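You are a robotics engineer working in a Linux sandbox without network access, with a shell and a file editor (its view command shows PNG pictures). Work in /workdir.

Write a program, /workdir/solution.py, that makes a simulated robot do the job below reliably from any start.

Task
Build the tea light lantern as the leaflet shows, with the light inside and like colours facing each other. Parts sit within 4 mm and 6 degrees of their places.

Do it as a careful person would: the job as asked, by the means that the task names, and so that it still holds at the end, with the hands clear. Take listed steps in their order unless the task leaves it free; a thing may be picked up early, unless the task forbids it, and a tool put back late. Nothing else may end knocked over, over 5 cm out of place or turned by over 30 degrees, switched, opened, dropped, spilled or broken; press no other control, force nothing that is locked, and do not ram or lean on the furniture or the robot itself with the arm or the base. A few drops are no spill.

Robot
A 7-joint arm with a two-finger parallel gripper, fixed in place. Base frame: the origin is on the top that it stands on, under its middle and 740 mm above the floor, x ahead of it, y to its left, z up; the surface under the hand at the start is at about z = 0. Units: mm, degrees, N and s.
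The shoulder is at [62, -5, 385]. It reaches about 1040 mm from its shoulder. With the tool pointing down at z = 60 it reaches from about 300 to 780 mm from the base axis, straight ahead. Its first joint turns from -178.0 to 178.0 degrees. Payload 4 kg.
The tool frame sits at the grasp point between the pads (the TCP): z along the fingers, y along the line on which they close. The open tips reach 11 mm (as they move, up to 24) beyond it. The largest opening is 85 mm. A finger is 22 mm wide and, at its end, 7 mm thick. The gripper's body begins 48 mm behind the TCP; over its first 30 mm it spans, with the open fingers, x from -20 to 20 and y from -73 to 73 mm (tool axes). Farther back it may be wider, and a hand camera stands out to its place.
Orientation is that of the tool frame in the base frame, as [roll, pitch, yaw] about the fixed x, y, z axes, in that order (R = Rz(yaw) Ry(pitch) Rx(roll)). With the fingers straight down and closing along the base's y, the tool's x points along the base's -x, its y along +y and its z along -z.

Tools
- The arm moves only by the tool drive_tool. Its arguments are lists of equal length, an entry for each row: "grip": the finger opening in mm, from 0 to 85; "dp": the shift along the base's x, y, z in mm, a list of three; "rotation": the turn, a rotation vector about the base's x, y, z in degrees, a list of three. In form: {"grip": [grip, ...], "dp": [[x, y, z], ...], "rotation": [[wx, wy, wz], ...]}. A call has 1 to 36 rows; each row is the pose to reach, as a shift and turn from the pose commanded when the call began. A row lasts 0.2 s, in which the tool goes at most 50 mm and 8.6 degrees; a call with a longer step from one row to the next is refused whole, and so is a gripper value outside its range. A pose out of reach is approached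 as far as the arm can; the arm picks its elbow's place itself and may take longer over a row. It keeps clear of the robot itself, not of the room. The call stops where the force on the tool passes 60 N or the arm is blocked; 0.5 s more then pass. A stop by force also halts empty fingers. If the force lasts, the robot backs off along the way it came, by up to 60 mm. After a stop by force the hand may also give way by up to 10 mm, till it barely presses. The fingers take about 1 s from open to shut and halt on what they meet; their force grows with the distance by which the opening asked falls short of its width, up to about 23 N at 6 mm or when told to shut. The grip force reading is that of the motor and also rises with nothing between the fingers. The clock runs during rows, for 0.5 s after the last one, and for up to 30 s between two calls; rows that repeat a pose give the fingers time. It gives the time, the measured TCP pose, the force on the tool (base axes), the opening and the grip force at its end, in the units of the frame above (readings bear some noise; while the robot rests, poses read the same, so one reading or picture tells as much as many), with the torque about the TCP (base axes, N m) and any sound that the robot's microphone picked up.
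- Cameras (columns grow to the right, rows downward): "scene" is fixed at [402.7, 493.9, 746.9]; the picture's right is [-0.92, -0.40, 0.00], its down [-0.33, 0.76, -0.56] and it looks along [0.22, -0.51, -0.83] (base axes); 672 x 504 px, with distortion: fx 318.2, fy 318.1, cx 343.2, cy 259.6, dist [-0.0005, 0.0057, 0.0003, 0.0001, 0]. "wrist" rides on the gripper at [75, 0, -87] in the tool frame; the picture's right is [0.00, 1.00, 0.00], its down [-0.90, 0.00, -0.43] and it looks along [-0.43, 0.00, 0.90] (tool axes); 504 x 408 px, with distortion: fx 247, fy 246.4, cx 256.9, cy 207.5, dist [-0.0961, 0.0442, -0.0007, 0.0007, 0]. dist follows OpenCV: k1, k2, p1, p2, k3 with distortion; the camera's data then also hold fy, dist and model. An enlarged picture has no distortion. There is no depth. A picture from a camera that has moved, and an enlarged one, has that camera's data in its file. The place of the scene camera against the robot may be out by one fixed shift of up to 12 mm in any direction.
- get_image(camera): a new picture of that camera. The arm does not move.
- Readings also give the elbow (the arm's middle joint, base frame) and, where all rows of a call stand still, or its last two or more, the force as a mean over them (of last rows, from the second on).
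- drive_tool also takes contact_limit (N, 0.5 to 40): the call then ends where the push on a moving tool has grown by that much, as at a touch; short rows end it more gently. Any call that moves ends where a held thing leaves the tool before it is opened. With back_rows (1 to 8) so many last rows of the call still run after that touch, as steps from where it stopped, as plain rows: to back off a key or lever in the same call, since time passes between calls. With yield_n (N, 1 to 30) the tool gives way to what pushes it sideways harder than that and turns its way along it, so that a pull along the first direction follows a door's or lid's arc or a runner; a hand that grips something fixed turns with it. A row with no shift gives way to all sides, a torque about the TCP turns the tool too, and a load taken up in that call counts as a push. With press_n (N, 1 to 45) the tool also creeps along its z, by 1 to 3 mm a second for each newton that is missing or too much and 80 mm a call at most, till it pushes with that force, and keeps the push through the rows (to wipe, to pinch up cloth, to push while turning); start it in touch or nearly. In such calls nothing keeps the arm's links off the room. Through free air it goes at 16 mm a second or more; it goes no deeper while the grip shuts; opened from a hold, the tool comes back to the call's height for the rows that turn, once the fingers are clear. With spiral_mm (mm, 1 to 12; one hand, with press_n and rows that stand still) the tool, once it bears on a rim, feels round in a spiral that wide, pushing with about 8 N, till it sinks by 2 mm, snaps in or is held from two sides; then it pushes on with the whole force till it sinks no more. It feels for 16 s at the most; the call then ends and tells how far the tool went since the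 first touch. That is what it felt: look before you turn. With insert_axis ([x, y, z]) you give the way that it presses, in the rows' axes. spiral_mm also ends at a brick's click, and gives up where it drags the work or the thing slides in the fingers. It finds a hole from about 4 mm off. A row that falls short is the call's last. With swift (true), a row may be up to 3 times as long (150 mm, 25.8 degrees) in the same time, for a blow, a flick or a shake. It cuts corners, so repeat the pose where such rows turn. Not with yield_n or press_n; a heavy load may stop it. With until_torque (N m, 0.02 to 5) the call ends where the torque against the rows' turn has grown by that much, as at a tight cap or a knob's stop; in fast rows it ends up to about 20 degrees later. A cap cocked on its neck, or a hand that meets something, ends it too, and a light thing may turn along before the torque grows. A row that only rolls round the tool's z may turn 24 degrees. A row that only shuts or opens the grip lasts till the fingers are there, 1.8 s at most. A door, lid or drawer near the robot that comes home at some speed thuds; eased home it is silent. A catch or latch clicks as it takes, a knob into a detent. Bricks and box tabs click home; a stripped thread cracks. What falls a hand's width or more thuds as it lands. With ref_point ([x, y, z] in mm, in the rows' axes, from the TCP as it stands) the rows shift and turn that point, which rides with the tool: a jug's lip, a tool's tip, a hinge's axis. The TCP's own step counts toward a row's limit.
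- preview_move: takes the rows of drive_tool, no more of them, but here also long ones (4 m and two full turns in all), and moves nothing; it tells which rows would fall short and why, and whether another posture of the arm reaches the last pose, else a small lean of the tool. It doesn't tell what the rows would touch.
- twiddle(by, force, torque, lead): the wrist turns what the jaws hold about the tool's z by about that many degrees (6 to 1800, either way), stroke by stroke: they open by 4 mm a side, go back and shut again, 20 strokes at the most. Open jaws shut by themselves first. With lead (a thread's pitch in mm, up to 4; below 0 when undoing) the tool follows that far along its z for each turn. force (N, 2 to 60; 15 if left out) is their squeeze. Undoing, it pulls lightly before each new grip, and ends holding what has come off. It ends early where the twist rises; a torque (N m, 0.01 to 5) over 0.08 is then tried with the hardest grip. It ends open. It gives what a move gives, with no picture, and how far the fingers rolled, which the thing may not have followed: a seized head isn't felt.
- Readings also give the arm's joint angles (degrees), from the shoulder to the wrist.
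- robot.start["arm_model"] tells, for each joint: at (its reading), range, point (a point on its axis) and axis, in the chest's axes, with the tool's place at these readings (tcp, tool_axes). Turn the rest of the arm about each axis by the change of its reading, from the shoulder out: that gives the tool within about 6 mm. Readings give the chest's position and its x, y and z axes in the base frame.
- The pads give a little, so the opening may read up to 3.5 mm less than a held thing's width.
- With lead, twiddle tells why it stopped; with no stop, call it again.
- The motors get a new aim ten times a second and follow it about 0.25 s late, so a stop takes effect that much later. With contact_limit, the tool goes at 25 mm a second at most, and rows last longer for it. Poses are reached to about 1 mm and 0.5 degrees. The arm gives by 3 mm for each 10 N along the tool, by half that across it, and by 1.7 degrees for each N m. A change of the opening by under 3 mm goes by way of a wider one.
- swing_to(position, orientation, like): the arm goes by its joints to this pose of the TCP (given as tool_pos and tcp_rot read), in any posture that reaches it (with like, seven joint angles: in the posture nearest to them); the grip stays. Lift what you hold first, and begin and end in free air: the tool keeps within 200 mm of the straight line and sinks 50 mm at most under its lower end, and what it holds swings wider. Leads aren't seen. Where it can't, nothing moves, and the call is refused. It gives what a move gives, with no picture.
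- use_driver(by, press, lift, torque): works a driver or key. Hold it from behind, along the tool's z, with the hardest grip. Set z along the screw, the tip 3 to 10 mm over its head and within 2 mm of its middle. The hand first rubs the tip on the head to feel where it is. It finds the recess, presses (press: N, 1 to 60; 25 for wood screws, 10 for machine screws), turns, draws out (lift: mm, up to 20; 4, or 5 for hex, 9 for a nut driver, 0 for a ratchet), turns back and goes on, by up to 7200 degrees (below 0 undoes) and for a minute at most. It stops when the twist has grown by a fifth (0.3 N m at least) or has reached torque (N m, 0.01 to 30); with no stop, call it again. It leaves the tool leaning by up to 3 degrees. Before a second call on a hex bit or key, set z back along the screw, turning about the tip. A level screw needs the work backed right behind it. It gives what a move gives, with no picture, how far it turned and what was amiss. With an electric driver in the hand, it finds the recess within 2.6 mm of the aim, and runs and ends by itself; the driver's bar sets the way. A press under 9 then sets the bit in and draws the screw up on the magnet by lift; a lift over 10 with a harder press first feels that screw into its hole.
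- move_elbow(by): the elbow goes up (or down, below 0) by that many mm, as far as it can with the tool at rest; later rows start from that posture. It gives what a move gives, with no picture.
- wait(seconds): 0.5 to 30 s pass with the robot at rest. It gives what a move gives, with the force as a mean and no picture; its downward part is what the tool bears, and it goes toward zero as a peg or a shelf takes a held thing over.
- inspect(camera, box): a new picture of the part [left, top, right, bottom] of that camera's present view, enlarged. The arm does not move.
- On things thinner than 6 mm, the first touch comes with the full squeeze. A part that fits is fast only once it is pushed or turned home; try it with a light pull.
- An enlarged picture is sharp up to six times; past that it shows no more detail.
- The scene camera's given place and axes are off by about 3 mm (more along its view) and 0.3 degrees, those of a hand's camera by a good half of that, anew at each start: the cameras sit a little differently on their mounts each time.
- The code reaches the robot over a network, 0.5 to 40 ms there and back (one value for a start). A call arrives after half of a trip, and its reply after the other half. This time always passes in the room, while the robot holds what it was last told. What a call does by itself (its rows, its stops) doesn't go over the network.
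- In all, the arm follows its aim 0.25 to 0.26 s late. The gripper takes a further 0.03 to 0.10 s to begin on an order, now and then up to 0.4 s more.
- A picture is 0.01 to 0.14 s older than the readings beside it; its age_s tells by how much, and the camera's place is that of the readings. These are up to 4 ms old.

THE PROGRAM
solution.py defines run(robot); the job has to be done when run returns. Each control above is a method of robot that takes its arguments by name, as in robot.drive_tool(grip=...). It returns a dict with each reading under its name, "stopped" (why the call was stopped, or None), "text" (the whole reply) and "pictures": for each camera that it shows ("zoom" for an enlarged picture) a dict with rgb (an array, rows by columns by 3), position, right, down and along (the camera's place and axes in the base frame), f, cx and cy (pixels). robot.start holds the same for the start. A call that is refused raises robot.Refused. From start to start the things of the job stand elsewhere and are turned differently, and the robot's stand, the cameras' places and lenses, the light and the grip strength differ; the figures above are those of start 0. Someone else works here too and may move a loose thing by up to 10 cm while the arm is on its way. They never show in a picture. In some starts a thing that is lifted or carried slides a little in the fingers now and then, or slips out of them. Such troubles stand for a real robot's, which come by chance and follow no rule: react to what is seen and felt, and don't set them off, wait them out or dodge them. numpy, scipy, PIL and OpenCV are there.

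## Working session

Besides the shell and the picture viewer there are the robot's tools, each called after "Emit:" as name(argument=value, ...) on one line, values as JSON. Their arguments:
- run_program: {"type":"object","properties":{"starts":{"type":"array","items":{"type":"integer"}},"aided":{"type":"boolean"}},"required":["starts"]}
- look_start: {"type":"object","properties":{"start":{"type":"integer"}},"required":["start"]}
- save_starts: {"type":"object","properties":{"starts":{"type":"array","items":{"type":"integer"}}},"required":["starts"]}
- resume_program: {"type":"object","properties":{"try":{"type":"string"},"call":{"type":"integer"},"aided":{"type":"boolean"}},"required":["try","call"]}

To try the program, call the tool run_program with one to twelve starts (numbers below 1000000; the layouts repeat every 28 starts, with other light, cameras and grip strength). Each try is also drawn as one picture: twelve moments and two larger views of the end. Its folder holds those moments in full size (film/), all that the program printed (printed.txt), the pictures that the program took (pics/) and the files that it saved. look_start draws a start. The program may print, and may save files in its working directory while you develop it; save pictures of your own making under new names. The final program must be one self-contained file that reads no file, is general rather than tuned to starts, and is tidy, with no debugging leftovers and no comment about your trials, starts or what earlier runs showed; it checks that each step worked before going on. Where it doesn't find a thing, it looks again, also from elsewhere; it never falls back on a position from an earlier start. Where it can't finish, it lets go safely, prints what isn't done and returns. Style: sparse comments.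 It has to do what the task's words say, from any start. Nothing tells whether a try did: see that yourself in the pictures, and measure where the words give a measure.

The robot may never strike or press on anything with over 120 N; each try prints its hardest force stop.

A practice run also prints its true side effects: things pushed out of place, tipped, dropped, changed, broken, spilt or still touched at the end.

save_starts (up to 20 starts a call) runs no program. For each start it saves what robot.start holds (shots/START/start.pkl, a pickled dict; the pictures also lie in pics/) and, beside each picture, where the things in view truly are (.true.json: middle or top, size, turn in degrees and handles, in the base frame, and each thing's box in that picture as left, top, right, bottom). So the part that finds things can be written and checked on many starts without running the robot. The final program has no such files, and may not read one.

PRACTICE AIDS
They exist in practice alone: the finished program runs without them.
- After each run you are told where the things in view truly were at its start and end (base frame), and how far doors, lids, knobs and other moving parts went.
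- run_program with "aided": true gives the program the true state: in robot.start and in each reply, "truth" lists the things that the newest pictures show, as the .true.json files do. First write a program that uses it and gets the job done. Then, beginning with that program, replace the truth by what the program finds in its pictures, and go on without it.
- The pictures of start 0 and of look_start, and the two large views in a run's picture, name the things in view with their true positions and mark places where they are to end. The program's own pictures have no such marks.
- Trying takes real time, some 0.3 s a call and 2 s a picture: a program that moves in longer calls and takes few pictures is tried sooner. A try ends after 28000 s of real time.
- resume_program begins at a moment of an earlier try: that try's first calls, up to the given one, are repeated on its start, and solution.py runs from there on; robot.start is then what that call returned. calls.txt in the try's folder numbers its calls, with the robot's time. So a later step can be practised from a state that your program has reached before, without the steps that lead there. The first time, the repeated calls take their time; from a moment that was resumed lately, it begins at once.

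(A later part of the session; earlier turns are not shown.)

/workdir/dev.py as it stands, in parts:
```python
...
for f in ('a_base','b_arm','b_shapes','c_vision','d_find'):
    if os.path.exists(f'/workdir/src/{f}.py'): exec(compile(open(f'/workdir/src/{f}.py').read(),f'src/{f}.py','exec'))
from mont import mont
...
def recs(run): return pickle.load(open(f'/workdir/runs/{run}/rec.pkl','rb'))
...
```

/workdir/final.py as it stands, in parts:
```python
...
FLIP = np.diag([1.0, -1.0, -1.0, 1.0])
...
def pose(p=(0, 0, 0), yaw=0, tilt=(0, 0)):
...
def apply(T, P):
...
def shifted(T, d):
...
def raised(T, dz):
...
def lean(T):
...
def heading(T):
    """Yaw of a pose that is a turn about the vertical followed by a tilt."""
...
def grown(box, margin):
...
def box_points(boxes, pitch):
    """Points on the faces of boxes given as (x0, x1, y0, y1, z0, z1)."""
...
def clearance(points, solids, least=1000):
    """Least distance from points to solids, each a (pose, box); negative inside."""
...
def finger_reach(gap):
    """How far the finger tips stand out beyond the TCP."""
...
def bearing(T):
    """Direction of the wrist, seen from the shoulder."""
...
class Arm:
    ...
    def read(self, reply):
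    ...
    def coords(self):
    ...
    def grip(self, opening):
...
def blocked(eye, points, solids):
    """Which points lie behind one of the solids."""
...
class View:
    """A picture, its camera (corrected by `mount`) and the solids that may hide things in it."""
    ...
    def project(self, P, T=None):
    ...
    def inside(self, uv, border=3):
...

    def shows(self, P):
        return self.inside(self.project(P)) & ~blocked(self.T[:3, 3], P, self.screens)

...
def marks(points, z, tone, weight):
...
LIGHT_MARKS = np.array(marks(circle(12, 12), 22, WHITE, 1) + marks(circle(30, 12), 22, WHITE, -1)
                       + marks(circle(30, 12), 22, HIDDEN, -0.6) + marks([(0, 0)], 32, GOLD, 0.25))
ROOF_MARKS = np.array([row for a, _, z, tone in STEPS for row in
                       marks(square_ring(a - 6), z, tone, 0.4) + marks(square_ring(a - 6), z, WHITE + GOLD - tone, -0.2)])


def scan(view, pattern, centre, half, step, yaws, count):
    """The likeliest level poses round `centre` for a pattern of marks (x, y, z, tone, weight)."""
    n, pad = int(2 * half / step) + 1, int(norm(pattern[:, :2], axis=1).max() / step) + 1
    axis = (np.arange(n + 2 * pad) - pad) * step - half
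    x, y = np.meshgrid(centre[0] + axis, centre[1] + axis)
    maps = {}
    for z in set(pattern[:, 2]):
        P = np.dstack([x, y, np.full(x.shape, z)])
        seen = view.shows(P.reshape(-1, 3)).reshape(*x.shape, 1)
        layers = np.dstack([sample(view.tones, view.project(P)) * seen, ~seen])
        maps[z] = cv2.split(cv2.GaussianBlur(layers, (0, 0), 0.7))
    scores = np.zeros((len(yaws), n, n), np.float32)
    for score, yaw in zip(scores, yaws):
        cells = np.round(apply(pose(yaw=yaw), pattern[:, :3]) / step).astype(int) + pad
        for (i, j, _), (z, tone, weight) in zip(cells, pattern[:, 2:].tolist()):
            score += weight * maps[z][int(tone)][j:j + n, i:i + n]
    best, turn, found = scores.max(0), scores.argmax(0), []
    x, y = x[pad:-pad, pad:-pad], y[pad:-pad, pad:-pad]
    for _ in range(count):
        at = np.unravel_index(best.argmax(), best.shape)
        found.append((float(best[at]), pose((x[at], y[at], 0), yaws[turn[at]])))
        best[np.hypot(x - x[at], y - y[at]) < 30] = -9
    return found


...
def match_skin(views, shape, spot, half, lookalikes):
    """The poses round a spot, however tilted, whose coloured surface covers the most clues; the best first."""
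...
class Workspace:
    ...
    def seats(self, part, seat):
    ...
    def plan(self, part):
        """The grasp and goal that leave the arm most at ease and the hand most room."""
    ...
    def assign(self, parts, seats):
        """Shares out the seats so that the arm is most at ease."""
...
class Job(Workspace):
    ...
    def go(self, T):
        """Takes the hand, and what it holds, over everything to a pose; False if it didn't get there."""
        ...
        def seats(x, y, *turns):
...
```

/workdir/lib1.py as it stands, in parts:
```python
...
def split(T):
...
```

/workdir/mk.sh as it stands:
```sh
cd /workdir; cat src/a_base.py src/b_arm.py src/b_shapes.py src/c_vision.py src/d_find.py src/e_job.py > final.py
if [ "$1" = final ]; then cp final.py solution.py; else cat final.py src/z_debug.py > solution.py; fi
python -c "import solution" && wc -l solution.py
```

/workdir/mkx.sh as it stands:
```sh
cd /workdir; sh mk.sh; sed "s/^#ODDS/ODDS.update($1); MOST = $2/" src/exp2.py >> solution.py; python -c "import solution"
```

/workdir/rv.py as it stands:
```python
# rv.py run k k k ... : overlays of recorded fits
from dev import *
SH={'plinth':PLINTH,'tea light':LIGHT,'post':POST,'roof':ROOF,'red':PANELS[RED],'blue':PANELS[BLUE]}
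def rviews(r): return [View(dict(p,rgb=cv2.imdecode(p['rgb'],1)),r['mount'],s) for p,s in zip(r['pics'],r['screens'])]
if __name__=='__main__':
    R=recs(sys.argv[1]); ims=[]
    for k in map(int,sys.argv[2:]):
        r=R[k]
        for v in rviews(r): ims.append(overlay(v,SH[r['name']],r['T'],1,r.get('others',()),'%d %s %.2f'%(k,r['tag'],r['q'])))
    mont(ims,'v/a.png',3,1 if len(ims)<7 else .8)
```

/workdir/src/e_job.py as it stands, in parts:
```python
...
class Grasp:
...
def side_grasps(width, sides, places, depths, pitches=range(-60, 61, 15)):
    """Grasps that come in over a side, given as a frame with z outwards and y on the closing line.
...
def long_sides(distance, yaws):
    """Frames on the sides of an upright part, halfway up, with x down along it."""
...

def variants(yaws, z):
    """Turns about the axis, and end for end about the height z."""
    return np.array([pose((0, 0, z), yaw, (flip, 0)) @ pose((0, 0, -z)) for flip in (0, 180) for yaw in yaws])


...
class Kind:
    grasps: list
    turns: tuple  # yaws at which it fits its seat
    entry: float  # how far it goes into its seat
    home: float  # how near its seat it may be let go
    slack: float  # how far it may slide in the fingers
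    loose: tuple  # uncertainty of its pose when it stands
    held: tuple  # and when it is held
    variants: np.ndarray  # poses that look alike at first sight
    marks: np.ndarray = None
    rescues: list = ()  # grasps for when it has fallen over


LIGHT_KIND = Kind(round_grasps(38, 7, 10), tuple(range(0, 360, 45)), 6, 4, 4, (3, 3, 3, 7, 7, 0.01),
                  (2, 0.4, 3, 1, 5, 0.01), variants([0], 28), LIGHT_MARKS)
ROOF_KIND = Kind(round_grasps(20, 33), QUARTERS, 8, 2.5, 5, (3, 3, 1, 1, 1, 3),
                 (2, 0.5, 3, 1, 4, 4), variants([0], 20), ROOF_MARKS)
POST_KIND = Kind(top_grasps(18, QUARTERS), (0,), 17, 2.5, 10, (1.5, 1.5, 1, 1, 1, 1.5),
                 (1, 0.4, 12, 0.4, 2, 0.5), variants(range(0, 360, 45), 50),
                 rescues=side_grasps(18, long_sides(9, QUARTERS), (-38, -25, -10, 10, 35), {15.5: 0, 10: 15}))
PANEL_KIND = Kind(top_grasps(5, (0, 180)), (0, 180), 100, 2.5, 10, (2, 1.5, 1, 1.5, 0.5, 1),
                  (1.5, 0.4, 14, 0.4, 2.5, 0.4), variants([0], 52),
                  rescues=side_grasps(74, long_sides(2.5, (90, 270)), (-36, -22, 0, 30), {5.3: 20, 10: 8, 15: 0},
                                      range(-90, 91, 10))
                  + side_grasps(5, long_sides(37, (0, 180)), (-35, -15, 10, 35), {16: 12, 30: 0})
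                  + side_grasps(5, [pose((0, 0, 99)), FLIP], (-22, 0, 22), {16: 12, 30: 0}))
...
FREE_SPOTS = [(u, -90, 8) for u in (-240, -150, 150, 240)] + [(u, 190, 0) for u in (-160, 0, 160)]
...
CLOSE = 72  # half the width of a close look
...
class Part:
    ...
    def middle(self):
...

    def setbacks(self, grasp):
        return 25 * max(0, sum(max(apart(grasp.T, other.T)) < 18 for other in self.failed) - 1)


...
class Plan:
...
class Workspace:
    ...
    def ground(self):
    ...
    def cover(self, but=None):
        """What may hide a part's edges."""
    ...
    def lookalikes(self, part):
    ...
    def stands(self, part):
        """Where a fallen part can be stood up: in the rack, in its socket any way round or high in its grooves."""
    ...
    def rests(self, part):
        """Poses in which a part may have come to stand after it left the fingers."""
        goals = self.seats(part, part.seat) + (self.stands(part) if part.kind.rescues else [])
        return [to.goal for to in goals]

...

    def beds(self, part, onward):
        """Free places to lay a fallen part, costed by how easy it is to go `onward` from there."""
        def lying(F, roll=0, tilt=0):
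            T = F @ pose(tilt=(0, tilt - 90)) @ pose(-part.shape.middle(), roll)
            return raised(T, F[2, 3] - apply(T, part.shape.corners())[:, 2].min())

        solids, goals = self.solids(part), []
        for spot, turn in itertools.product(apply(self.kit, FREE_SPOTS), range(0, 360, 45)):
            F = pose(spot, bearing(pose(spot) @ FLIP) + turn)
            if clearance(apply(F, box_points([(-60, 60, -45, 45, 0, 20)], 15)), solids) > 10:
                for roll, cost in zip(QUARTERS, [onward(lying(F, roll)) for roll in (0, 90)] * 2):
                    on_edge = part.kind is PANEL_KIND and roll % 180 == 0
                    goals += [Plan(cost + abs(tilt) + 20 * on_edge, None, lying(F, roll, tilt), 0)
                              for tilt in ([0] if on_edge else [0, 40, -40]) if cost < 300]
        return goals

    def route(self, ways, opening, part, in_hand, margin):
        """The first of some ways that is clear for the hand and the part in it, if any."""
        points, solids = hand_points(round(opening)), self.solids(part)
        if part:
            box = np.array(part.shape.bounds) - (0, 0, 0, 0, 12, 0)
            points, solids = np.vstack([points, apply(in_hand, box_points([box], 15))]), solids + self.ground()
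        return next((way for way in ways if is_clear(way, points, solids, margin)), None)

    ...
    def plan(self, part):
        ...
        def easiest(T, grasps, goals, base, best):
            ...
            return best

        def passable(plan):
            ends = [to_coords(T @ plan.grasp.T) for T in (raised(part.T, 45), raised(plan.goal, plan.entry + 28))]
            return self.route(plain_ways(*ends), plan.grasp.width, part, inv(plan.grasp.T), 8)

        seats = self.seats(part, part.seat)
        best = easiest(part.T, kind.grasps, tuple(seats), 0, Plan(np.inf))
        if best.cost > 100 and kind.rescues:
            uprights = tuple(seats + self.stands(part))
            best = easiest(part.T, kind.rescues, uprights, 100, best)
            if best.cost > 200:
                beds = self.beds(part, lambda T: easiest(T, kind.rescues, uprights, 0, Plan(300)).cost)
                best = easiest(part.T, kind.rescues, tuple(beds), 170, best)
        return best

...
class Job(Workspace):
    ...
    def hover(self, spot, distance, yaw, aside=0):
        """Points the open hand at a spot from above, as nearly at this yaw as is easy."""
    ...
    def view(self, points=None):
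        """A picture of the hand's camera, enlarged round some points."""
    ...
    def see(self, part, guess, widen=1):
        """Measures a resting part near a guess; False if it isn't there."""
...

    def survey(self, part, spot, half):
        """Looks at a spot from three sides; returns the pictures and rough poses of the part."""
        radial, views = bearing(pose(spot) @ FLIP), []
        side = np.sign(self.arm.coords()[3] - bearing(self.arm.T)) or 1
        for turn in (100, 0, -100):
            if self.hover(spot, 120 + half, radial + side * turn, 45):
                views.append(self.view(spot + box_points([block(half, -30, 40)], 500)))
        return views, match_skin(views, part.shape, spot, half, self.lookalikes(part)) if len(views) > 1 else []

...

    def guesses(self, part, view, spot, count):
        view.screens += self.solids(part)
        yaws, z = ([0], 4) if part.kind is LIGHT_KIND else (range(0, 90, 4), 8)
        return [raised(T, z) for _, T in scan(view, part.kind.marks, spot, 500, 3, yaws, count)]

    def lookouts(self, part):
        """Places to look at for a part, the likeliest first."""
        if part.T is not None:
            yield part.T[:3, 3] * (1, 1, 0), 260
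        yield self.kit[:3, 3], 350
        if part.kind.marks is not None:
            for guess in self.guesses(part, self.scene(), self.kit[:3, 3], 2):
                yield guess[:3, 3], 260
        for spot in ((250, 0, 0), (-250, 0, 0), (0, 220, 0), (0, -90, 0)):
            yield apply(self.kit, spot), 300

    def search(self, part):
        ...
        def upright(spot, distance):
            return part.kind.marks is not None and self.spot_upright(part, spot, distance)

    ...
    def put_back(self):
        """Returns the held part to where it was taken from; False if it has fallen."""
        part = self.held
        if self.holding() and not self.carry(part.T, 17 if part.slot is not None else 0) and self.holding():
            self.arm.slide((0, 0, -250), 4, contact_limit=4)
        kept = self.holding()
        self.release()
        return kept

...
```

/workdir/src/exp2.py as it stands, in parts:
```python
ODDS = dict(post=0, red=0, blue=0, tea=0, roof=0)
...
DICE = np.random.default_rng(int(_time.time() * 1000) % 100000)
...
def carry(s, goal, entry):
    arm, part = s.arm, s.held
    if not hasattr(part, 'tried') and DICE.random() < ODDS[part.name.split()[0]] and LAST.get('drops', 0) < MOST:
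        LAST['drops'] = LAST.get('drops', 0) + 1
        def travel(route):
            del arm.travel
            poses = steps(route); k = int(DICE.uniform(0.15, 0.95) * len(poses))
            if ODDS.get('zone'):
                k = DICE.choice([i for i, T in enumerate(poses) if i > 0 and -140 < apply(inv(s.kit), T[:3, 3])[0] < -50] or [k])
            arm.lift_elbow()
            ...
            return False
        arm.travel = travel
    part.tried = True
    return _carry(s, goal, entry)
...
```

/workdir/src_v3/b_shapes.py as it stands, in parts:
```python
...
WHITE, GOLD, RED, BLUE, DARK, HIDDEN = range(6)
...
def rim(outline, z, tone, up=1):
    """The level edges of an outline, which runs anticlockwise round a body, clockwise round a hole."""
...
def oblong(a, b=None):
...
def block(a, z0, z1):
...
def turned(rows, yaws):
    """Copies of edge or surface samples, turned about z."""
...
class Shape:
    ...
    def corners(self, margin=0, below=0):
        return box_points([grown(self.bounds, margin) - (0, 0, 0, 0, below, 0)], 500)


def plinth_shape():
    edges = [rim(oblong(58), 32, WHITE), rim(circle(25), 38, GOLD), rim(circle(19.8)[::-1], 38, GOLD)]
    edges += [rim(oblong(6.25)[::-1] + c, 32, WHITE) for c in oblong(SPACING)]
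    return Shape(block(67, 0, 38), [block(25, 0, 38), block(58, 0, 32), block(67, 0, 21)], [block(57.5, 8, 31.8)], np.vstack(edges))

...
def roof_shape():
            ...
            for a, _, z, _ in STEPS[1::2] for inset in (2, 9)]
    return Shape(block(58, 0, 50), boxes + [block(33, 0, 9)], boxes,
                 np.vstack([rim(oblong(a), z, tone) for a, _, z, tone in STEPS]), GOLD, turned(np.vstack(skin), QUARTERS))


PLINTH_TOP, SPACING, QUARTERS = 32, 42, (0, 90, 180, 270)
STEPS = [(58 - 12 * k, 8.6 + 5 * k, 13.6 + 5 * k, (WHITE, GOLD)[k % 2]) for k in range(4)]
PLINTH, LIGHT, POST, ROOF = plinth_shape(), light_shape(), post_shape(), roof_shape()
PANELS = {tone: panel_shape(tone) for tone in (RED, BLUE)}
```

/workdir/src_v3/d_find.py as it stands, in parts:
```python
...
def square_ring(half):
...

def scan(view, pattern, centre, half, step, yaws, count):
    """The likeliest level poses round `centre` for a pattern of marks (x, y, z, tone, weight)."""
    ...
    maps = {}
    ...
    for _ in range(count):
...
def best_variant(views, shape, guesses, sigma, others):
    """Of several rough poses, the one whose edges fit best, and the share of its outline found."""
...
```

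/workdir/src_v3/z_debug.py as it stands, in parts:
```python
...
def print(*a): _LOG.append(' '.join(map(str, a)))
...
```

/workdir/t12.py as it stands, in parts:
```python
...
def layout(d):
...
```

View /workdir/v/a.png

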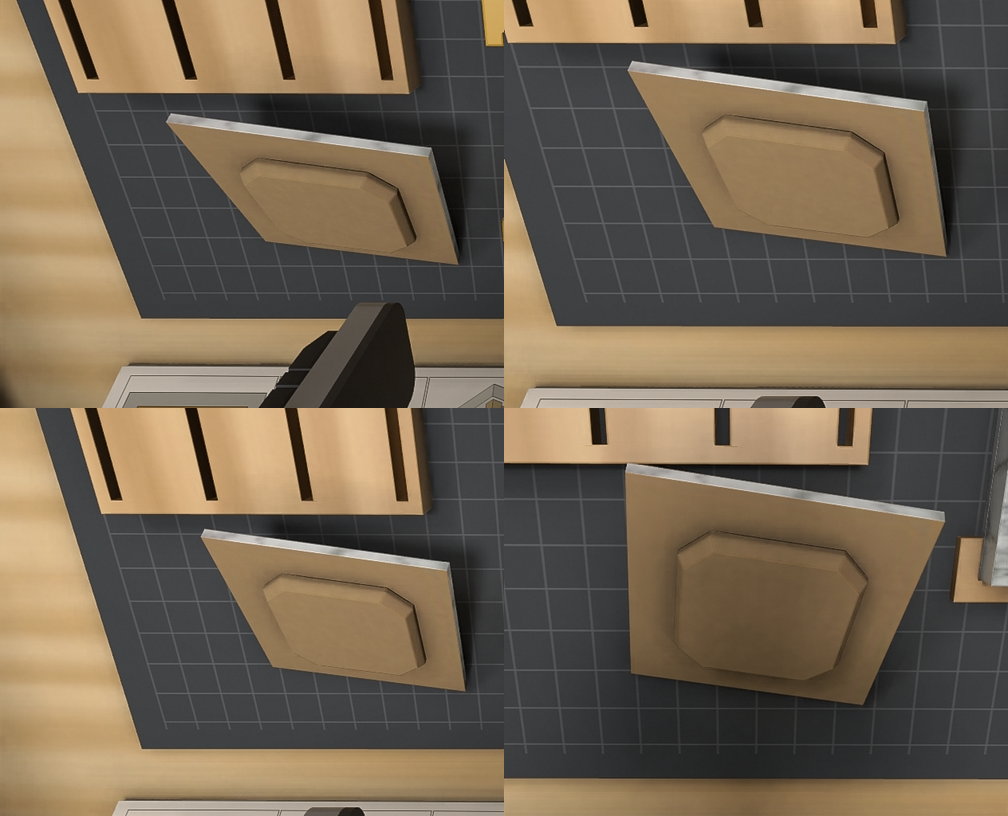

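```bash
cd /workdir; python - <<'E'
def sub(p,a,b,n=1):
    s=open(p).read(); assert s.count(a)>=1,(p,a); open(p,'w').write(s.replace(a,b) if n==0 else s.replace(a,b,n))
p='src/b_shapes.py'
sub(p,'''        return box_points([grown(self.bounds, margin) - (0, 0, 0, 0, below, 0)], 500)
''','''        return box_points([grown(self.bounds, margin) - (0, 0, 0, 0, below, 0)], 500)

    def resting(self, F, tilt, roll=0):
        """Its pose on the level frame F, when turned about its axis and then tilted."""
        T = F @ pose(tilt=(0, tilt)) @ pose(-self.middle(), roll)
        return raised(T, F[2, 3] - apply(T, box_points(self.hull, 500))[:, 2].min())
''')
sub(p,'''    return Shape(block(58, 0, 50), boxes + [block(33, 0, 9)], boxes,
                 np.vstack([rim(oblong(a), z, tone) for a, _, z, tone in STEPS]), GOLD, turned(np.vstack(skin), QUARTERS))
''','''    edges = [rim(oblong(a), z, tone) for a, _, z, tone in STEPS] + [rim(oblong(58), 8.6, WHITE, -1)]
    return Shape(block(58, 0, 50), boxes + [block(33, 0, 9)], boxes, np.vstack(edges), GOLD,
                 turned(np.vstack(skin), QUARTERS))
''')
sub(p,'''PLINTH, LIGHT, POST, ROOF =''','''LIGHT_OVER, ROOF_OVER = 133, 145  # the tilts at which they rest on the flame or the knob
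PLINTH, LIGHT, POST, ROOF =''')
p='src/d_find.py'
sub(p,'''def scan(''','''def underside_marks():
    """The overturned roof is a plain sloping square against the dark board."""
    T = raised(ROOF.resting(np.eye(4), ROOF_OVER), 8)
    return np.vstack([np.c_[apply(T, np.c_[square_ring(half), [9] * 8]).round(), [(tone, weight / 8)] * 8]
                      for half, tone, weight in ((50, DARK, -1), (50, HIDDEN, -1), (50, GOLD, 1), (66, DARK, 1),
                                                 (66, HIDDEN, 0.5))])


def scan(''')
E
cat > t34.py <<'E'
from rv import *
exec(open('src/e_job.py').read())
R=recs('023_start6'); M=underside_marks()
for k in (160,165,170,174,178):
    r=R[k]; V=rviews(r)
    for v in V:
        t=time.time(); v.screens+=R[k-1 if k in(170,174,178) else k+1].get('others',[])
        res=scan(v,M,r['spot'],250,3,range(0,360,6),2)
        out=[]
        for s,T in res:
            G=ROOF.resting(raised(T,8),ROOF_OVER)
            X,q=best_variant(V,ROOF,[G],np.array([6,6,6,10,10,10]),R[161]['others'])
            out.append((round(s,2),T[:2,3].round(),round(heading(T)),'q %.2f'%q,(apply(X,ROOF.middle())-r['truth']['centre']).round(1),round(lean(X))))
        print(k,*out,'%.1fs'%(time.time()-t))
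E
python t34.py
```

```text
160 (0.89, array([393., 131.]), 84, 'q 0.89', array([-0.8, -0.8, -1.4]), 146) (0.72, array([336., -64.]), 36, 'q 0.17', array([ -64.6, -194.9,   -5.7]), 143) 2.0s
160 (0.75, array([396., 131.]), 84, 'q 0.89', array([-0.8, -0.8, -1.4]), 146) (0.73, array([354., -10.]), 24, 'q 0.19', array([ -43. , -140.7,   -3.4]), 148) 2.1s
160 (0.87, array([387., 197.]), 84, 'q 0.27', array([-6.9, 69.6, -0.1]), 149) (0.83, array([399., 107.]), -72, 'q 0.21', array([  1.5, -20.9,   0.1]), 144) 1.9s
165 (0.89, array([393., 133.]), 84, 'q 0.89', array([-0.6, -0.7, -1.3]), 145) (0.74, array([336., -62.]), 36, 'q 0.21', array([ -63.3, -193.2,   -5.1]), 144) 1.9s
165 (0.76, array([396., 130.]), 84, 'q 0.88', array([-0.6, -0.7, -1.3]), 145) (0.72, array([354., -11.]), 24, 'q 0.18', array([ -37.9, -139.5,    1.8]), 146) 1.9s
165 (0.91, array([387., 199.]), 84, 'q 0.33', array([-5.3, 71.5, -4. ]), 149) (0.84, array([399., 106.]), -72, 'q 0.26', array([ -1.2, -24.7,  -3.5]), 146) 1.9s
170 (1.02, array([391., 131.]), 84, 'q 0.92', array([ 0.3, -0.3, -1.5]), 145) (0.92, array([295., -16.]), 162, 'q 0.25', array([ -99.1, -149. ,   -3. ]), 146) 1.8s
170 (0.84, array([394., 131.]), 84, 'q 0.92', array([ 0.3, -0.3, -1.5]), 145) (0.81, array([382., 209.]), 84, 'q 0.37', array([-7. , 78.1, -1.6]), 150) 1.9s
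170 (0.82, array([394., 131.]), 78, 'q 0.92', array([ 0.3, -0.3, -1.5]), 145) (0.75, array([400., -43.]), 0, 'q 0.31', array([   5.9, -169. ,    7.5]), 145) 1.9s
174 (1.06, array([394., 128.]), 84, 'q 0.92', array([ 0.1, -0.3, -1. ]), 145) (0.84, array([304., -43.]), 90, 'q 0.23', array([ -84.2, -168.2,   18.6]), 148) 1.8s
174 (0.87, array([385., 209.]), 84, 'q 0.40', array([-6. , 79.8, -5.4]), 155) (0.85, array([391., 152.]), 84, 'q 0.50', array([ 1.5, 16.1,  9.4]), 151) 1.8s
174 (0.84, array([394., 131.]), 78, 'q 0.92', array([ 0.1, -0.3, -1. ]), 145) (0.76, array([388., 101.]), -102, 'q 0.39', array([ -2.8, -22.9,   6.9]), 156) 1.8s
178 (0.66, array([925., 178.]), 0, 'q 0.16', array([531.7,  47.1,   1.5]), 144) (0.65, array([793., 355.]), -174, 'q 0.09', array([396.8, 227.2,  -0.3]), 147) 1.8s
178 (0.67, array([769., -17.]), 162, 'q 0.06', array([ 363.1, -150.7,   -4.6]), 140) (0.65, array([922.,  94.]), 96, 'q 0.14', array([530.7, -28.7,  -5. ]), 136) 1.8s
178 (0.68, array([904.,  49.]), -108, 'q 0.08', array([511.4, -80.7,   1.2]), 142) (0.67, array([781., 355.]), 90, 'q 0.21', array([387. , 224.5,   0.8]), 143) 1.9s
```

```bash
cd /workdir; cat > ed.py <<'E'
def sub(p,a,b):
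    p='/workdir/src/'+p+'.py'; s=open(p).read(); assert s.count(a)==1,(p,a,s.count(a)); open(p,'w').write(s.replace(a,b))
E
python - <<'E'
from ed import sub
sub('d_find','''def underside_marks():
    """The overturned roof is a plain sloping square against the dark board."""
    T = raised(ROOF.resting(np.eye(4), ROOF_OVER), 8)
    return np.vstack([np.c_[apply(T, np.c_[square_ring(half), [9] * 8]).round(), [(tone, weight / 8)] * 8]
                      for half, tone, weight in ((50, DARK, -1), (50, HIDDEN, -1), (50, GOLD, 1), (66, DARK, 1),
                                                 (66, HIDDEN, 0.5))])


''','')
sub('d_find','''ROOF_MARKS = np.array([row for a, _, z, tone in STEPS for row in
                       marks(square_ring(a - 6), z, tone, 0.4) + marks(square_ring(a - 6), z, WHITE + GOLD - tone, -0.2)])
''','''ROOF_MARKS = np.array([row for a, _, z, tone in STEPS for seen, weight in ((tone, 0.4), (WHITE + GOLD - tone, -0.2))
                       for row in marks(square_ring(a - 6), z, seen, weight)])
UNDERSIDE_MARKS = np.array(marks(square_ring(50), 9, GOLD, 1) + marks(square_ring(50), 9, DARK, -1)
                           + marks(square_ring(50), 9, HIDDEN, -1) + marks(square_ring(66), 9, DARK, 1)
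                           + marks(square_ring(66), 9, HIDDEN, 0.5))
UNDERSIDE_MARKS[:, :3] = apply(ROOF.resting(pose((0, 0, 8)), ROOF_OVER), UNDERSIDE_MARKS[:, :3]).round()
''')
sub('e_job','''def variants(yaws, z):''','''def rim_grasps():
    """Grasps across the light from its side, square to its axis or nearly."""
    return [Grasp(0.2 * abs(pitch), pose((0, 0, 10), 0, (0, pitch - 90)) @ pose((0, 0, finger_reach(38) - 7), yaw)
                  @ FLIP, 38, 56) for yaw in (0, 180) for pitch in range(-40, 41, 5)]


def variants(yaws, z):''')
sub('e_job','''                  (2, 0.4, 3, 1, 5, 0.01), variants([0], 28), LIGHT_MARKS)''','''                  (2, 0.4, 3, 1, 5, 0.01), variants([0], 28), rim_grasps(), LIGHT_MARKS)''')
sub('e_job','''                 (2, 0.5, 3, 1, 4, 4), variants([0], 20), ROOF_MARKS)''','''                 (2, 0.5, 3, 1, 4, 4), variants([0], 20),
                 side_grasps(10, [pose((-58, 0, 13.6), 0, (0, -90)) @ pose(yaw=90)], (-15, 0, 15), {21: 0},
                             (-20, -10, 0, 10, 20)), ROOF_MARKS)''')
sub('e_job','''    marks: np.ndarray = None
    rescues: list = ()  # grasps for when it has fallen over
''','''    rescues: list  # grasps for when it has fallen over
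    marks: np.ndarray = None  # for the loose parts, which have no rack
''')
sub('e_job','rescues=side_grasps(18,','side_grasps(18,')
sub('e_job','''rescues=side_grasps(74, long_sides(2.5, (90, 270)), (-36, -22, 0, 30), {5.3: 20, 10: 8, 15: 0},
                                      range(-90, 91, 10))''','''side_grasps(74, long_sides(2.5, (90, 270)), (-36, -22, 0, 30), {5.3: 20, 10: 8, 15: 0},
                              range(-90, 91, 10))''')
sub('e_job','''(self.stands(part) if part.kind.rescues else [])''','''(self.stands(part) if part.racked() else [])''')
sub('e_job','''17 if part.slot is not None else 0''','''17 * part.racked()''')
sub('e_job','''    def setbacks(self, grasp):''','''    def racked(self):
        return self.slot is not None

    def setbacks(self, grasp):''')
s=open('src/e_job.py').read()
a=s.index('    def beds(self, part, onward):'); b=s.index('    def route(self, ways')
s=s[:a]+'''    def free_places(self, part):
        """Level frames with room for a lying part."""
        half, solids = max(45, part.shape.bounds[1]), self.solids(part)
        room = box_points([(-60, 60, -half, half, 0, 20)], 15)
        frames = [pose(spot, bearing(pose(spot) @ FLIP) + turn)
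                  for spot in apply(self.kit, FREE_SPOTS) for turn in range(0, 360, 45)]
        return [F for F in frames if clearance(apply(F, room), solids) > 10]

    def tips(self, part):
        """Tilted poses from which the light or the roof sinks onto its base."""
        return [Plan(tilt, None, part.shape.resting(F, tilt)) for F in self.free_places(part) for tilt in (20, 30, 40)]

    def beds(self, part, onward):
        """Places to lay a fallen post or panel, costed by how easy it is to go `onward` from there."""
        goals = []
        for F in self.free_places(part):
            for roll, cost in zip(QUARTERS, [onward(part.shape.resting(F, -90, roll)) for roll in (0, 90)] * 2):
                on_edge = part.kind is PANEL_KIND and roll % 180 == 0
                goals += [Plan(cost + abs(tilt) + 20 * on_edge, None, part.shape.resting(F, tilt - 90, roll))
                          for tilt in ([0] if on_edge else [0, 40, -40]) if cost < 300]
        return goals

'''+s[b:]
open('src/e_job.py','w').write(s)
sub('e_job','''        if best.cost > 100 and kind.rescues:
            uprights = tuple(seats + self.stands(part))
            best = easiest(part.T, kind.rescues, uprights, 100, best)
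            if best.cost > 200:''','''        if best.cost > 100 and (part.racked() or lean(part.T) > 45):
            uprights = tuple(seats + self.stands(part) if part.racked() else self.tips(part))
            best = easiest(part.T, kind.rescues, uprights, 100, best)
            if best.cost > 200 and part.racked():''')
s=open('src/e_job.py').read()
a=s.index('    def survey(self, part, spot, half):'); b=s.index('    def guesses(self, part')
s=s[:a]+'''    def best_guess(self, part, views, guesses):
        """Of several rough poses of a part, the one that fits the pictures; None if none does."""
        sigma = np.array([6, 6, 6, 10, 10, 0.01 if part.kind is LIGHT_KIND else 10])
        T, found = best_variant(views, part.shape, guesses, sigma, self.cover(part) + self.ground())
        if part.kind is LIGHT_KIND:  # it is round: take its y axis as level
            T = pose(T[:3, 3], np.degrees(np.arctan2(T[1, 2], T[0, 2])), (0, lean(T)))
        return T if found > 0.6 else None

    def overturned(self, part, views, spot, half):
        """The pose of the light or the roof, if it rests round a spot with its gold out of sight."""
        if part.kind is LIGHT_KIND:
            pattern, yaws = LIGHT_MARKS, [0]
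            rests = [(0, 0), *itertools.product(range(0, 360, 45), (90, LIGHT_OVER))]
        else:
            pattern, yaws, rests = UNDERSIDE_MARKS, range(0, 360, 6), [(0, ROOF_OVER)]
        places = [scan(view, pattern, spot, half, 3, yaws, 1, self.solids(part))[0][1] for view in views]
        return self.best_guess(part, views, [part.shape.resting(F @ pose((0, 0, 6), yaw), tilt)
                                             for F in places for yaw, tilt in rests])

    def survey(self, part, spot, half):
        """Looks at a spot from three sides; returns the pictures and rough poses of the part."""
        radial, views = bearing(pose(spot) @ FLIP), []
        side = np.sign(self.arm.coords()[3] - bearing(self.arm.T)) or 1
        for turn in (100, 0, -100):
            if self.hover(spot, 120 + half, radial + side * turn, 45):
                views.append(self.view(spot + box_points([block(half, -30, 40)], 500)))
        if len(views) < 2:
            return [], []
        T = None if part.racked() else self.overturned(part, views, spot, half)
        return views, match_skin(views, part.shape, spot, half, self.lookalikes(part)) if T is None else [T]

    def identify(self, part, spot, half=CLOSE):
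        """Measures a part that may stand, lie or lean any way round, within `half` of a spot."""
        middle = part.shape.middle()
        views, rough = self.survey(part, spot, half)
        if rough and (half > CLOSE or norm(apply(rough[0], middle) - spot) > 30):
            spot = apply(rough[0], middle)
            views, rough = self.survey(part, spot, CLOSE)
        guesses = [T @ variant for T in rough for variant in part.kind.variants]
        if part.handled and views:
            guesses += [T for T in self.rests(part) if norm((apply(T, middle) - spot)[:2]) < 50]
        T = self.best_guess(part, views, guesses) if guesses else None
        if T is not None:
            part.T = T
        return T is not None

    def spot_upright(self, part, spot, distance):
        """Finds the light or the roof where it stands on the board or the table."""
        return (self.hover(spot, distance, heading(self.kit) + 90)
                and any(self.see(part, guess, 1.5) for guess in self.guesses(part, self.view(), spot, 3))
                and (lean(part.T) < 5 or self.identify(part, part.middle())))

'''+s[b:]
open('src/e_job.py','w').write(s)
sub('e_job','''        view.screens += self.solids(part)
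''','')
sub('e_job','''scan(view, part.kind.marks, spot, 500, 3, yaws, count)]''','''scan(view, part.kind.marks, spot, 500, 3, yaws, count, self.solids(part))]''')
sub('d_find','def scan(view, pattern, centre, half, step, yaws, count):','def scan(view, pattern, centre, half, step, yaws, count, screens=()):')
sub('d_find','''        seen = view.shows(P.reshape(-1, 3)).reshape(*x.shape, 1)''','''        seen = view.shows(P.reshape(-1, 3), screens).reshape(*x.shape, 1)''')
sub('c_vision','''    def shows(self, P):
        return self.inside(self.project(P)) & ~blocked(self.T[:3, 3], P, self.screens)''','''    def shows(self, P, screens=()):
        return self.inside(self.project(P)) & ~blocked(self.T[:3, 3], P, [*self.screens, *screens])''')
sub('e_job','''        if part.kind.marks is not None:
            for guess''','''        if not part.racked():
            for guess''')
sub('e_job','return part.kind.marks is not None and self.spot_upright','return not part.racked() and self.spot_upright')
E
sh mk.sh; cat t24.py t12.py
```

```text
1655 solution.py
import pickle,sys
from final import *
np.set_printoptions(precision=1,suppress=True,linewidth=220)
SH={'tea light':(LIGHT,LIGHT_KIND),'post':(POST,POST_KIND),'roof':(ROOF,ROOF_KIND),'red panel':(PANELS[RED],PANEL_KIND),'blue panel':(PANELS[BLUE],PANEL_KIND)}
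def world(run,k):
    r=pickle.load(open(f'runs/{run}/rec.pkl','rb'))[k]; w=Workspace(); w.kit,w.plinth=r['kit'],r['plinth']
    for n,T,slot,seat,me in r['parts']:
        w.parts.append(Part(n,SH[n][1],SH[n][0],T,slot,seat))
        if me: p=w.parts[-1]
    return w,p
if __name__=='__main__':
    w,p=world('015_start5',76); pl=w.plan(p); g=pl.grasp
    pts=np.vstack([hand_points(g.opening),apply(inv(g.T),box_points([np.array(p.shape.bounds)-(0,0,0,0,12,0)],15))])
    a=to_coords(raised(pl.goal,27)@g.T); b=to_coords(raised(p.T,45)@g.T); print(a,b)
    for m in (12,8,4,0,-5): print(m,find_route(a,b,pts,w.solids(p)+w.ground(),m))
    print([ (z,round(strain(raised(from_coords(a),z)),0),round(strain(raised(from_coords(b),z)),0)) for z in range(0,300,30)])
    print(find_route(b,to_coords(raised(pl.goal,50)@g.T),pts,w.solids(p)+w.ground(),12))
import final as f, numpy as np, pickle, glob, json, time, sys
from final import *
np.set_printoptions(precision=1,suppress=True,linewidth=220)
class R: pass
def layout(d):
    s=pickle.load(open(d+'/start.pkl','rb')); tr=json.load(open(glob.glob(d+'/pics/*scene.true.json')[0])); tr=tr['things'] if isinstance(tr,dict) else tr
    r=R(); r.start=s; j=Job(r); g=lambda n:next((t for t in tr if n in t['name']),None)
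    K=scan(View(s['pictures']['scene']),KIT_MARKS,(300,0),650,5,range(0,360,15),1)[0][1]
    ps=min([t for t in tr if 'post' in t['name']],key=lambda t:norm(K[:2,3]-t['centre'][:2])); K=pose(ps['centre'][:2]+[0],ps['yaw'])@pose((-125,-30,0)); j.kit=j.plinth=K
    posts = [Part("post", POST_KIND, POST, K @ pose((*slot, 28))) for slot in POST_SLOTS]
    panels = [Part("panel", PANEL_KIND, PANELS[RED], K @ pose((*slot, 8), 90)) for slot in PANEL_SLOTS]
    for p in posts+panels: p.slot=p.T
    light, roof = Part("tea light", LIGHT_KIND, LIGHT,pose(np.array(g('tea light')['centre'])-[0,0,19])), Part("roof", ROOF_KIND, ROOF,pose(np.array(g('roof')['centre'])-[0,0,25],g('roof')['yaw']))
    j.parts=[light,*posts,*panels,roof]
    return j,K,light,posts,panels,roof
def seats(x, y, *turns): return [pose(yaw=turn) @ pose((x, y, PLINTH_TOP)) for turn in turns]
if __name__=='__main__':
  for d in sorted(glob.glob('/workdir/shots/*'),key=lambda d:int(d.split('/')[-1]))[int(sys.argv[1])::2]:
    j,K,light,posts,panels,roof=layout(d)
    o=[]; t0=time.time()
    for parts,places in [([light], seats(0, 0, 0)),(posts, seats(-SPACING, -SPACING, 0, 90, 180, 270)),(panels[::2], seats(0, -SPACING, 0, 180)),(panels[1::2], seats(0, -SPACING, 90, 270)),([roof], [pose((0, 0,124))])]:
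        j.assign(parts,places)
        while parts:
            parts=sorted(parts,key=lambda p:-j.plan(p).cost); p=parts.pop(); pl=j.plan(p)
            if pl.grasp is None: o.append('NONE'); continue
            gr,goal=pl.grasp.T,pl.goal
            pts=np.vstack([hand_points(pl.grasp.opening),apply(inv(gr),box_points([np.array(p.shape.bounds)-(0,0,0,0,12,0)],15))])
            rt=j.route(plain_ways(to_coords(raised(p.T@gr,45)),to_coords(raised(goal@gr,p.kind.entry+28))),pl.grasp.width,p,inv(gr),12)
            o.append('%3.0f%s%2.0f/%s'%(pl.cost,'/' if pl.grasp in p.kind.grasps else 'R',lean(gr@FLIP),'NO' if rt is None else '%3.0f%s'%(rt[1][2]-gr[2,3],'*' if len(rt)>4 else ' '))); p.T=goal
    print(d[-2:],K[:2,3].round(),'%4.0f'%heading(K),*o,'%.0fs'%(time.time()-t0),flush=True)
```

```bash
cd /workdir; cat > t35.py <<'E'
from t12 import *
from final import *
import rv
def rviews(r): return [View(dict(p,rgb=cv2.imdecode(p['rgb'],1)),r['mount'],s) for p,s in zip(r['pics'],r['screens'])]
for run,name in (('023_start1','tea light'),('023_start10','tea light'),('023_start4','tea light'),('023_start19','tea light'),('023_start6','tea light'),('023_start6','roof'),('023_start4','roof')):
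    R=rv.recs(run); n=0
    j,K,light,posts,panels,roof=layout('shots/'+run.split('start')[1]); part=light if name=='tea light' else roof
    for k,r in enumerate(R):
        if r['tag'].startswith(name+' skin') and n<3 and len(r['pics'])>1:
            j.kit=j.plinth=r['kit']; t=time.time(); n+=1
            T=j.overturned(part,rviews(r),r['spot'],r['half']); tr=r['truth']
            print(run,k,r['tag'],'dist',(r['spot']-tr['centre'])[:2].round(),'tilt',tr['tilt'],None if T is None else ((apply(T,part.shape.middle())-tr['centre']).round(1),round(lean(T))),'%.1fs'%(time.time()-t),flush=True)
E
cat > t36.py <<'E'
from t12 import *
for d in (1,8,20):
    j,K,light,posts,panels,roof=layout('shots/%d'%d)
    j.assign([light],seats(0,0,0)); j.assign([roof],[pose((0,0,124))])
    for part,tilt,spots in ((light,133,[(-55,-112,8),(95,-40,8),(0,100,8)]),(roof,145,[(-156,-75,8),(150,-70,8),(0,190,0)])):
        if part is roof:
            light.T=K@pose((0,0,32))
            for p,s in zip(posts,seats(-42,-42,*QUARTERS)): p.T=K@s
            for p,s in zip(panels,seats(0,-42,*QUARTERS)): p.T=K@s
        for s in spots:
            o=[]; t=time.time()
            for yaw in range(0,360,45):
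                part.T=part.shape.resting(K@pose(s,yaw),tilt); pl=j.plan(part)
                o.append('  -  ' if pl.grasp is None else '%4.0f(%2.0f>%2.0f,%2.0f)'%(pl.cost,lean(part.T@pl.grasp.T@FLIP),lean(pl.goal@pl.grasp.T@FLIP),lean(pl.goal)))
            print(d,part.name[:4],s,*o,'%.0fs'%(time.time()-t),flush=True)
E
python t35.py > o1.txt 2>&1 & python t36.py > o2.txt 2>&1; wait; cat o1.txt o2.txt
```

```text
023_start1 7 tea light skin72 dist [48. -3.] tilt 133 (array([ 0.9, -0.9,  0.4]), 137) 15.9s
023_start1 8 tea light skin120 dist [48. -3.] tilt 133 (array([ 0.8, -0.3,  0. ]), 137) 16.3s
023_start1 12 tea light skin120 dist [109.  55.] tilt 133 (array([ 0.7, -0.3, -0.5]), 137) 17.8s
023_start10 7 tea light skin72 dist [34. 90.] tilt 133 (array([-0.4,  8.6, -0.8]), 169) 16.0s
023_start10 9 tea light skin120 dist [34. 90.] tilt 133 (array([-0.4,  0.7,  0.3]), 137) 17.0s
023_start10 10 tea light skin72 dist [-59. 191.] tilt 133 None 16.3s
023_start4 7 tea light skin72 dist [-57.  26.] tilt 0 (array([-0.4, -0.5,  0. ]), 0) 15.8s
023_start4 8 tea light skin72 dist [-1. -0.] tilt 0 (array([-0.5, -0.4, -0.4]), 0) 17.3s
023_start19 7 tea light skin72 dist [1. 1.] tilt 0 (array([ 0.3, -0.2,  0.1]), 0) 16.3s
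023_start19 8 tea light skin72 dist [-0.  1.] tilt 0 (array([ 0.2, -0.1,  0.3]), 0) 16.5s
023_start6 7 tea light skin72 dist [-34. -11.] tilt 0 None 16.4s
023_start6 8 tea light skin72 dist [-1. -1.] tilt 0 None 15.6s
023_start6 158 roof skin72 dist [156.  54.] tilt 145 None 1.3s
023_start6 160 roof skin200 dist [156.  54.] tilt 145 (array([-0.8, -0.8, -1.5]), 146) 3.1s
023_start6 165 roof skin200 dist [156.  56.] tilt 145 (array([-0.6, -0.7, -1.3]), 145) 3.0s
023_start4 124 roof skin72 dist [52. 28.] tilt 0 None 1.7s
023_start4 125 roof skin72 dist [ 0. -0.] tilt 0 None 1.3s
1 tea  (-55, -112, 8)  158(38>55,40)  165(33>60,40)  165(33>60,40)  359(33>60,40)   -   1793(18>75,40) 1061(38>55,40)  222(33>60,40) 6s
1 tea  (95, -40, 8) 1876(23>70,40) 1902(23>70,40)  873(43>60,30)  689(53>40,40)  673(28>65,40)  314(33>60,40)  363(33>60,40)  204(33>60,40) 5s
1 tea  (0, 100, 8)  408(33>60,40)  678(28>65,40)  158(38>55,40)  156(53>40,40)  765(28>65,40) 1254(23>70,40)  166(33>60,40)  716(48>45,40) 5s
1 roof (-156, -75, 8)   -    812(57>62,30)  133(57>62,30)  133(55>60,30)   -   2621(57>62,30)   -    148(56>61,30) 20s
1 roof (150, -70, 8)   -     -    596(57>53,40)  831(55>60,30)   -   2451(56>61,30)   -     -   9s
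1 roof (0, 190, 0)   -     -     -    139(55>60,30)  133(57>62,30)   -    845(57>62,30)  833(56>61,30) 3s
8 tea  (-55, -112, 8)  157(43>60,30)  166(33>60,40)  166(33>60,40) 1796(18>75,40)   -   1798(18>75,40) 1216(28>65,40)  223(33>60,40) 6s
8 tea  (95, -40, 8)  841(33>60,40)  852(33>60,40)  872(53>40,40)  703(53>40,40) 1257(23>70,40)  319(33>60,40)  364(33>60,40)  190(38>55,40) 8s
8 tea  (0, 100, 8)  359(33>60,40)  178(33>60,40)  154(53>40,40)  162(43>60,30) 1262(23>70,40) 1793(18>75,40)  167(33>60,40)  722(48>45,40) 5s
8 roof (-156, -75, 8)  305(57>62,30)  799(57>62,30)  133(57>62,30)  133(56>61,30)   -   2138(56>61,30)   -    143(57>62,30) 30s
8 roof (150, -70, 8)   -     -    134(56>61,30)  832(55>60,30)   -   2442(56>61,30)   -     -   11s
8 roof (0, 190, 0)   -     -     -    133(56>61,30)  134(57>62,30)   -    845(57>62,30)  591(56>61,30) 4s
20 tea  (-55, -112, 8)  157(43>60,30)  167(33>60,40)  166(33>60,40) 1515(58>55,20)   -   2627(78>35,20) 1216(28>65,40)  223(33>60,40) 5s
20 tea  (95, -40, 8)  822(33>60,40)  849(33>60,40)  873(53>40,40)  702(53>40,40) 1257(23>70,40)  733(28>65,40)  364(33>60,40)  184(43>60,30) 7s
20 tea  (0, 100, 8)  360(33>60,40)  178(33>60,40)  155(43>60,30)  163(43>60,30) 1262(23>70,40) 1794(18>75,40)  168(33>60,40)  722(48>45,40) 5s
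20 roof (-156, -75, 8)  302(57>62,30)  799(57>62,30)  133(57>62,30)  133(55>60,30)   -   2547(56>61,30)   -    141(57>62,30) 26s
20 roof (150, -70, 8)   -     -    134(56>61,30)  831(55>60,30)   -   2445(56>61,30)   -     -   12s
20 roof (0, 190, 0)   -     -     -    133(56>61,30)  133(57>62,30)   -    845(57>62,30)  164(55>60,30) 6s
```

```bash
cd /workdir; python - <<'E'
from ed import sub
sub('e_job','''        """Places to lay a fallen post or panel, costed by how easy it is to go `onward` from there."""
        goals = []
        for F in self.free_places(part):
            for roll, cost in zip(QUARTERS, [onward(part.shape.resting(F, -90, roll)) for roll in (0, 90)] * 2):
                on_edge = part.kind is PANEL_KIND and roll % 180 == 0
                goals += [Plan(cost + abs(tilt) + 20 * on_edge, None, part.shape.resting(F, tilt - 90, roll))
                          for tilt in ([0] if on_edge else [0, 40, -40]) if cost < 300]
        return goals
''','''        """Places to lay a fallen part, costed by how easy it is to go `onward` from there."""
        tilt, rolls = (90, (0, 90)) if part.racked() else (lean(part.T), (0,))
        goals = []
        for F, roll in itertools.product(self.free_places(part), rolls):
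            cost = onward(part.shape.resting(F, tilt, roll))
            on_edge = part.kind is PANEL_KIND and roll == 0
            slopes = (0, 40, -40) if part.racked() and not on_edge else (0,)
            goals += [Plan(cost + abs(slope) + 20 * on_edge, None, part.shape.resting(F, tilt + slope, roll + turn))
                      for slope in slopes for turn in (0, 180)[:len(rolls)] if cost < 300]
        return goals
''')
sub('e_job','if best.cost > 200 and part.racked():','if best.cost > 200:')
sub('e_job','for pitch in range(-40, 41, 5)]','for pitch in range(-70, 41, 5)]')
sub('e_job','from its side, square to its axis or nearly.','from its side.')
E
sh mk.sh; sed -i 's/for d in (1,8,20)/for d in (8,)/' t36.py; python t36.py
python - <<'E'
s=open('/workdir/src/exp2.py').read()
s=s.replace('''        arm.travel = travel
''','''        if ODDS.get('edge') and not part.racked():
            a = DICE.uniform(0, 2 * np.pi); d = np.array([np.cos(a), np.sin(a), 0]); d *= (DICE.uniform(60, 66) if part.kind is LIGHT_KIND else DICE.uniform(45, 60)) / abs(d).max()
            s.go(shifted(raised(goal, 45), s.kit[:3, :3] @ d) @ inv(s.in_hand))
            shut = arm.opening; arm.grip(s.grasp.width + 12.0); arm.grip(shut); part.tried = True
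            print('!!! dropped', part.name, 'at', d.round(), LAST['time']); return False
        arm.travel = travel
''')
open('/workdir/src/exp2.py','w').write(s)
E
sh mkx.sh "tea=1,roof=1,edge=1" 9
```

```text
1657 solution.py
8 tea  (-55, -112, 8)  157(43>60,30)  166(33>60,40)  166(33>60,40)  235( 3> 3,133)  235( 3> 3,133)  235( 3> 3,133)  230(18>18,133)  223(33>60,40) 15s
8 tea  (95, -40, 8)  240(12>12,133)  419(12>12,133)  330( 7> 7,133)  240(12>12,133)  246(18>18,133)  250(18>18,133)  323(23>23,133)  190(38>55,40) 23s
8 tea  (0, 100, 8)  242( 8> 8,133)  178(33>60,40)  154(53>40,40)  162(43>60,30)  244( 3> 3,133)  237( 7> 7,133)  167(33>60,40)  236(18>18,133) 13s
8 roof (-156, -75, 8)  305(57>62,30)  799(57>62,30)  133(57>62,30)  133(56>61,30)   -   2138(56>61,30)   -    143(57>62,30) 46s
8 roof (150, -70, 8)   -     -    134(56>61,30)  832(55>60,30)   -   2442(56>61,30)   -     -   32s
8 roof (0, 190, 0)   -     -     -    133(56>61,30)  134(57>62,30)   -    845(57>62,30)  591(56>61,30) 21s
1657 solution.py
```

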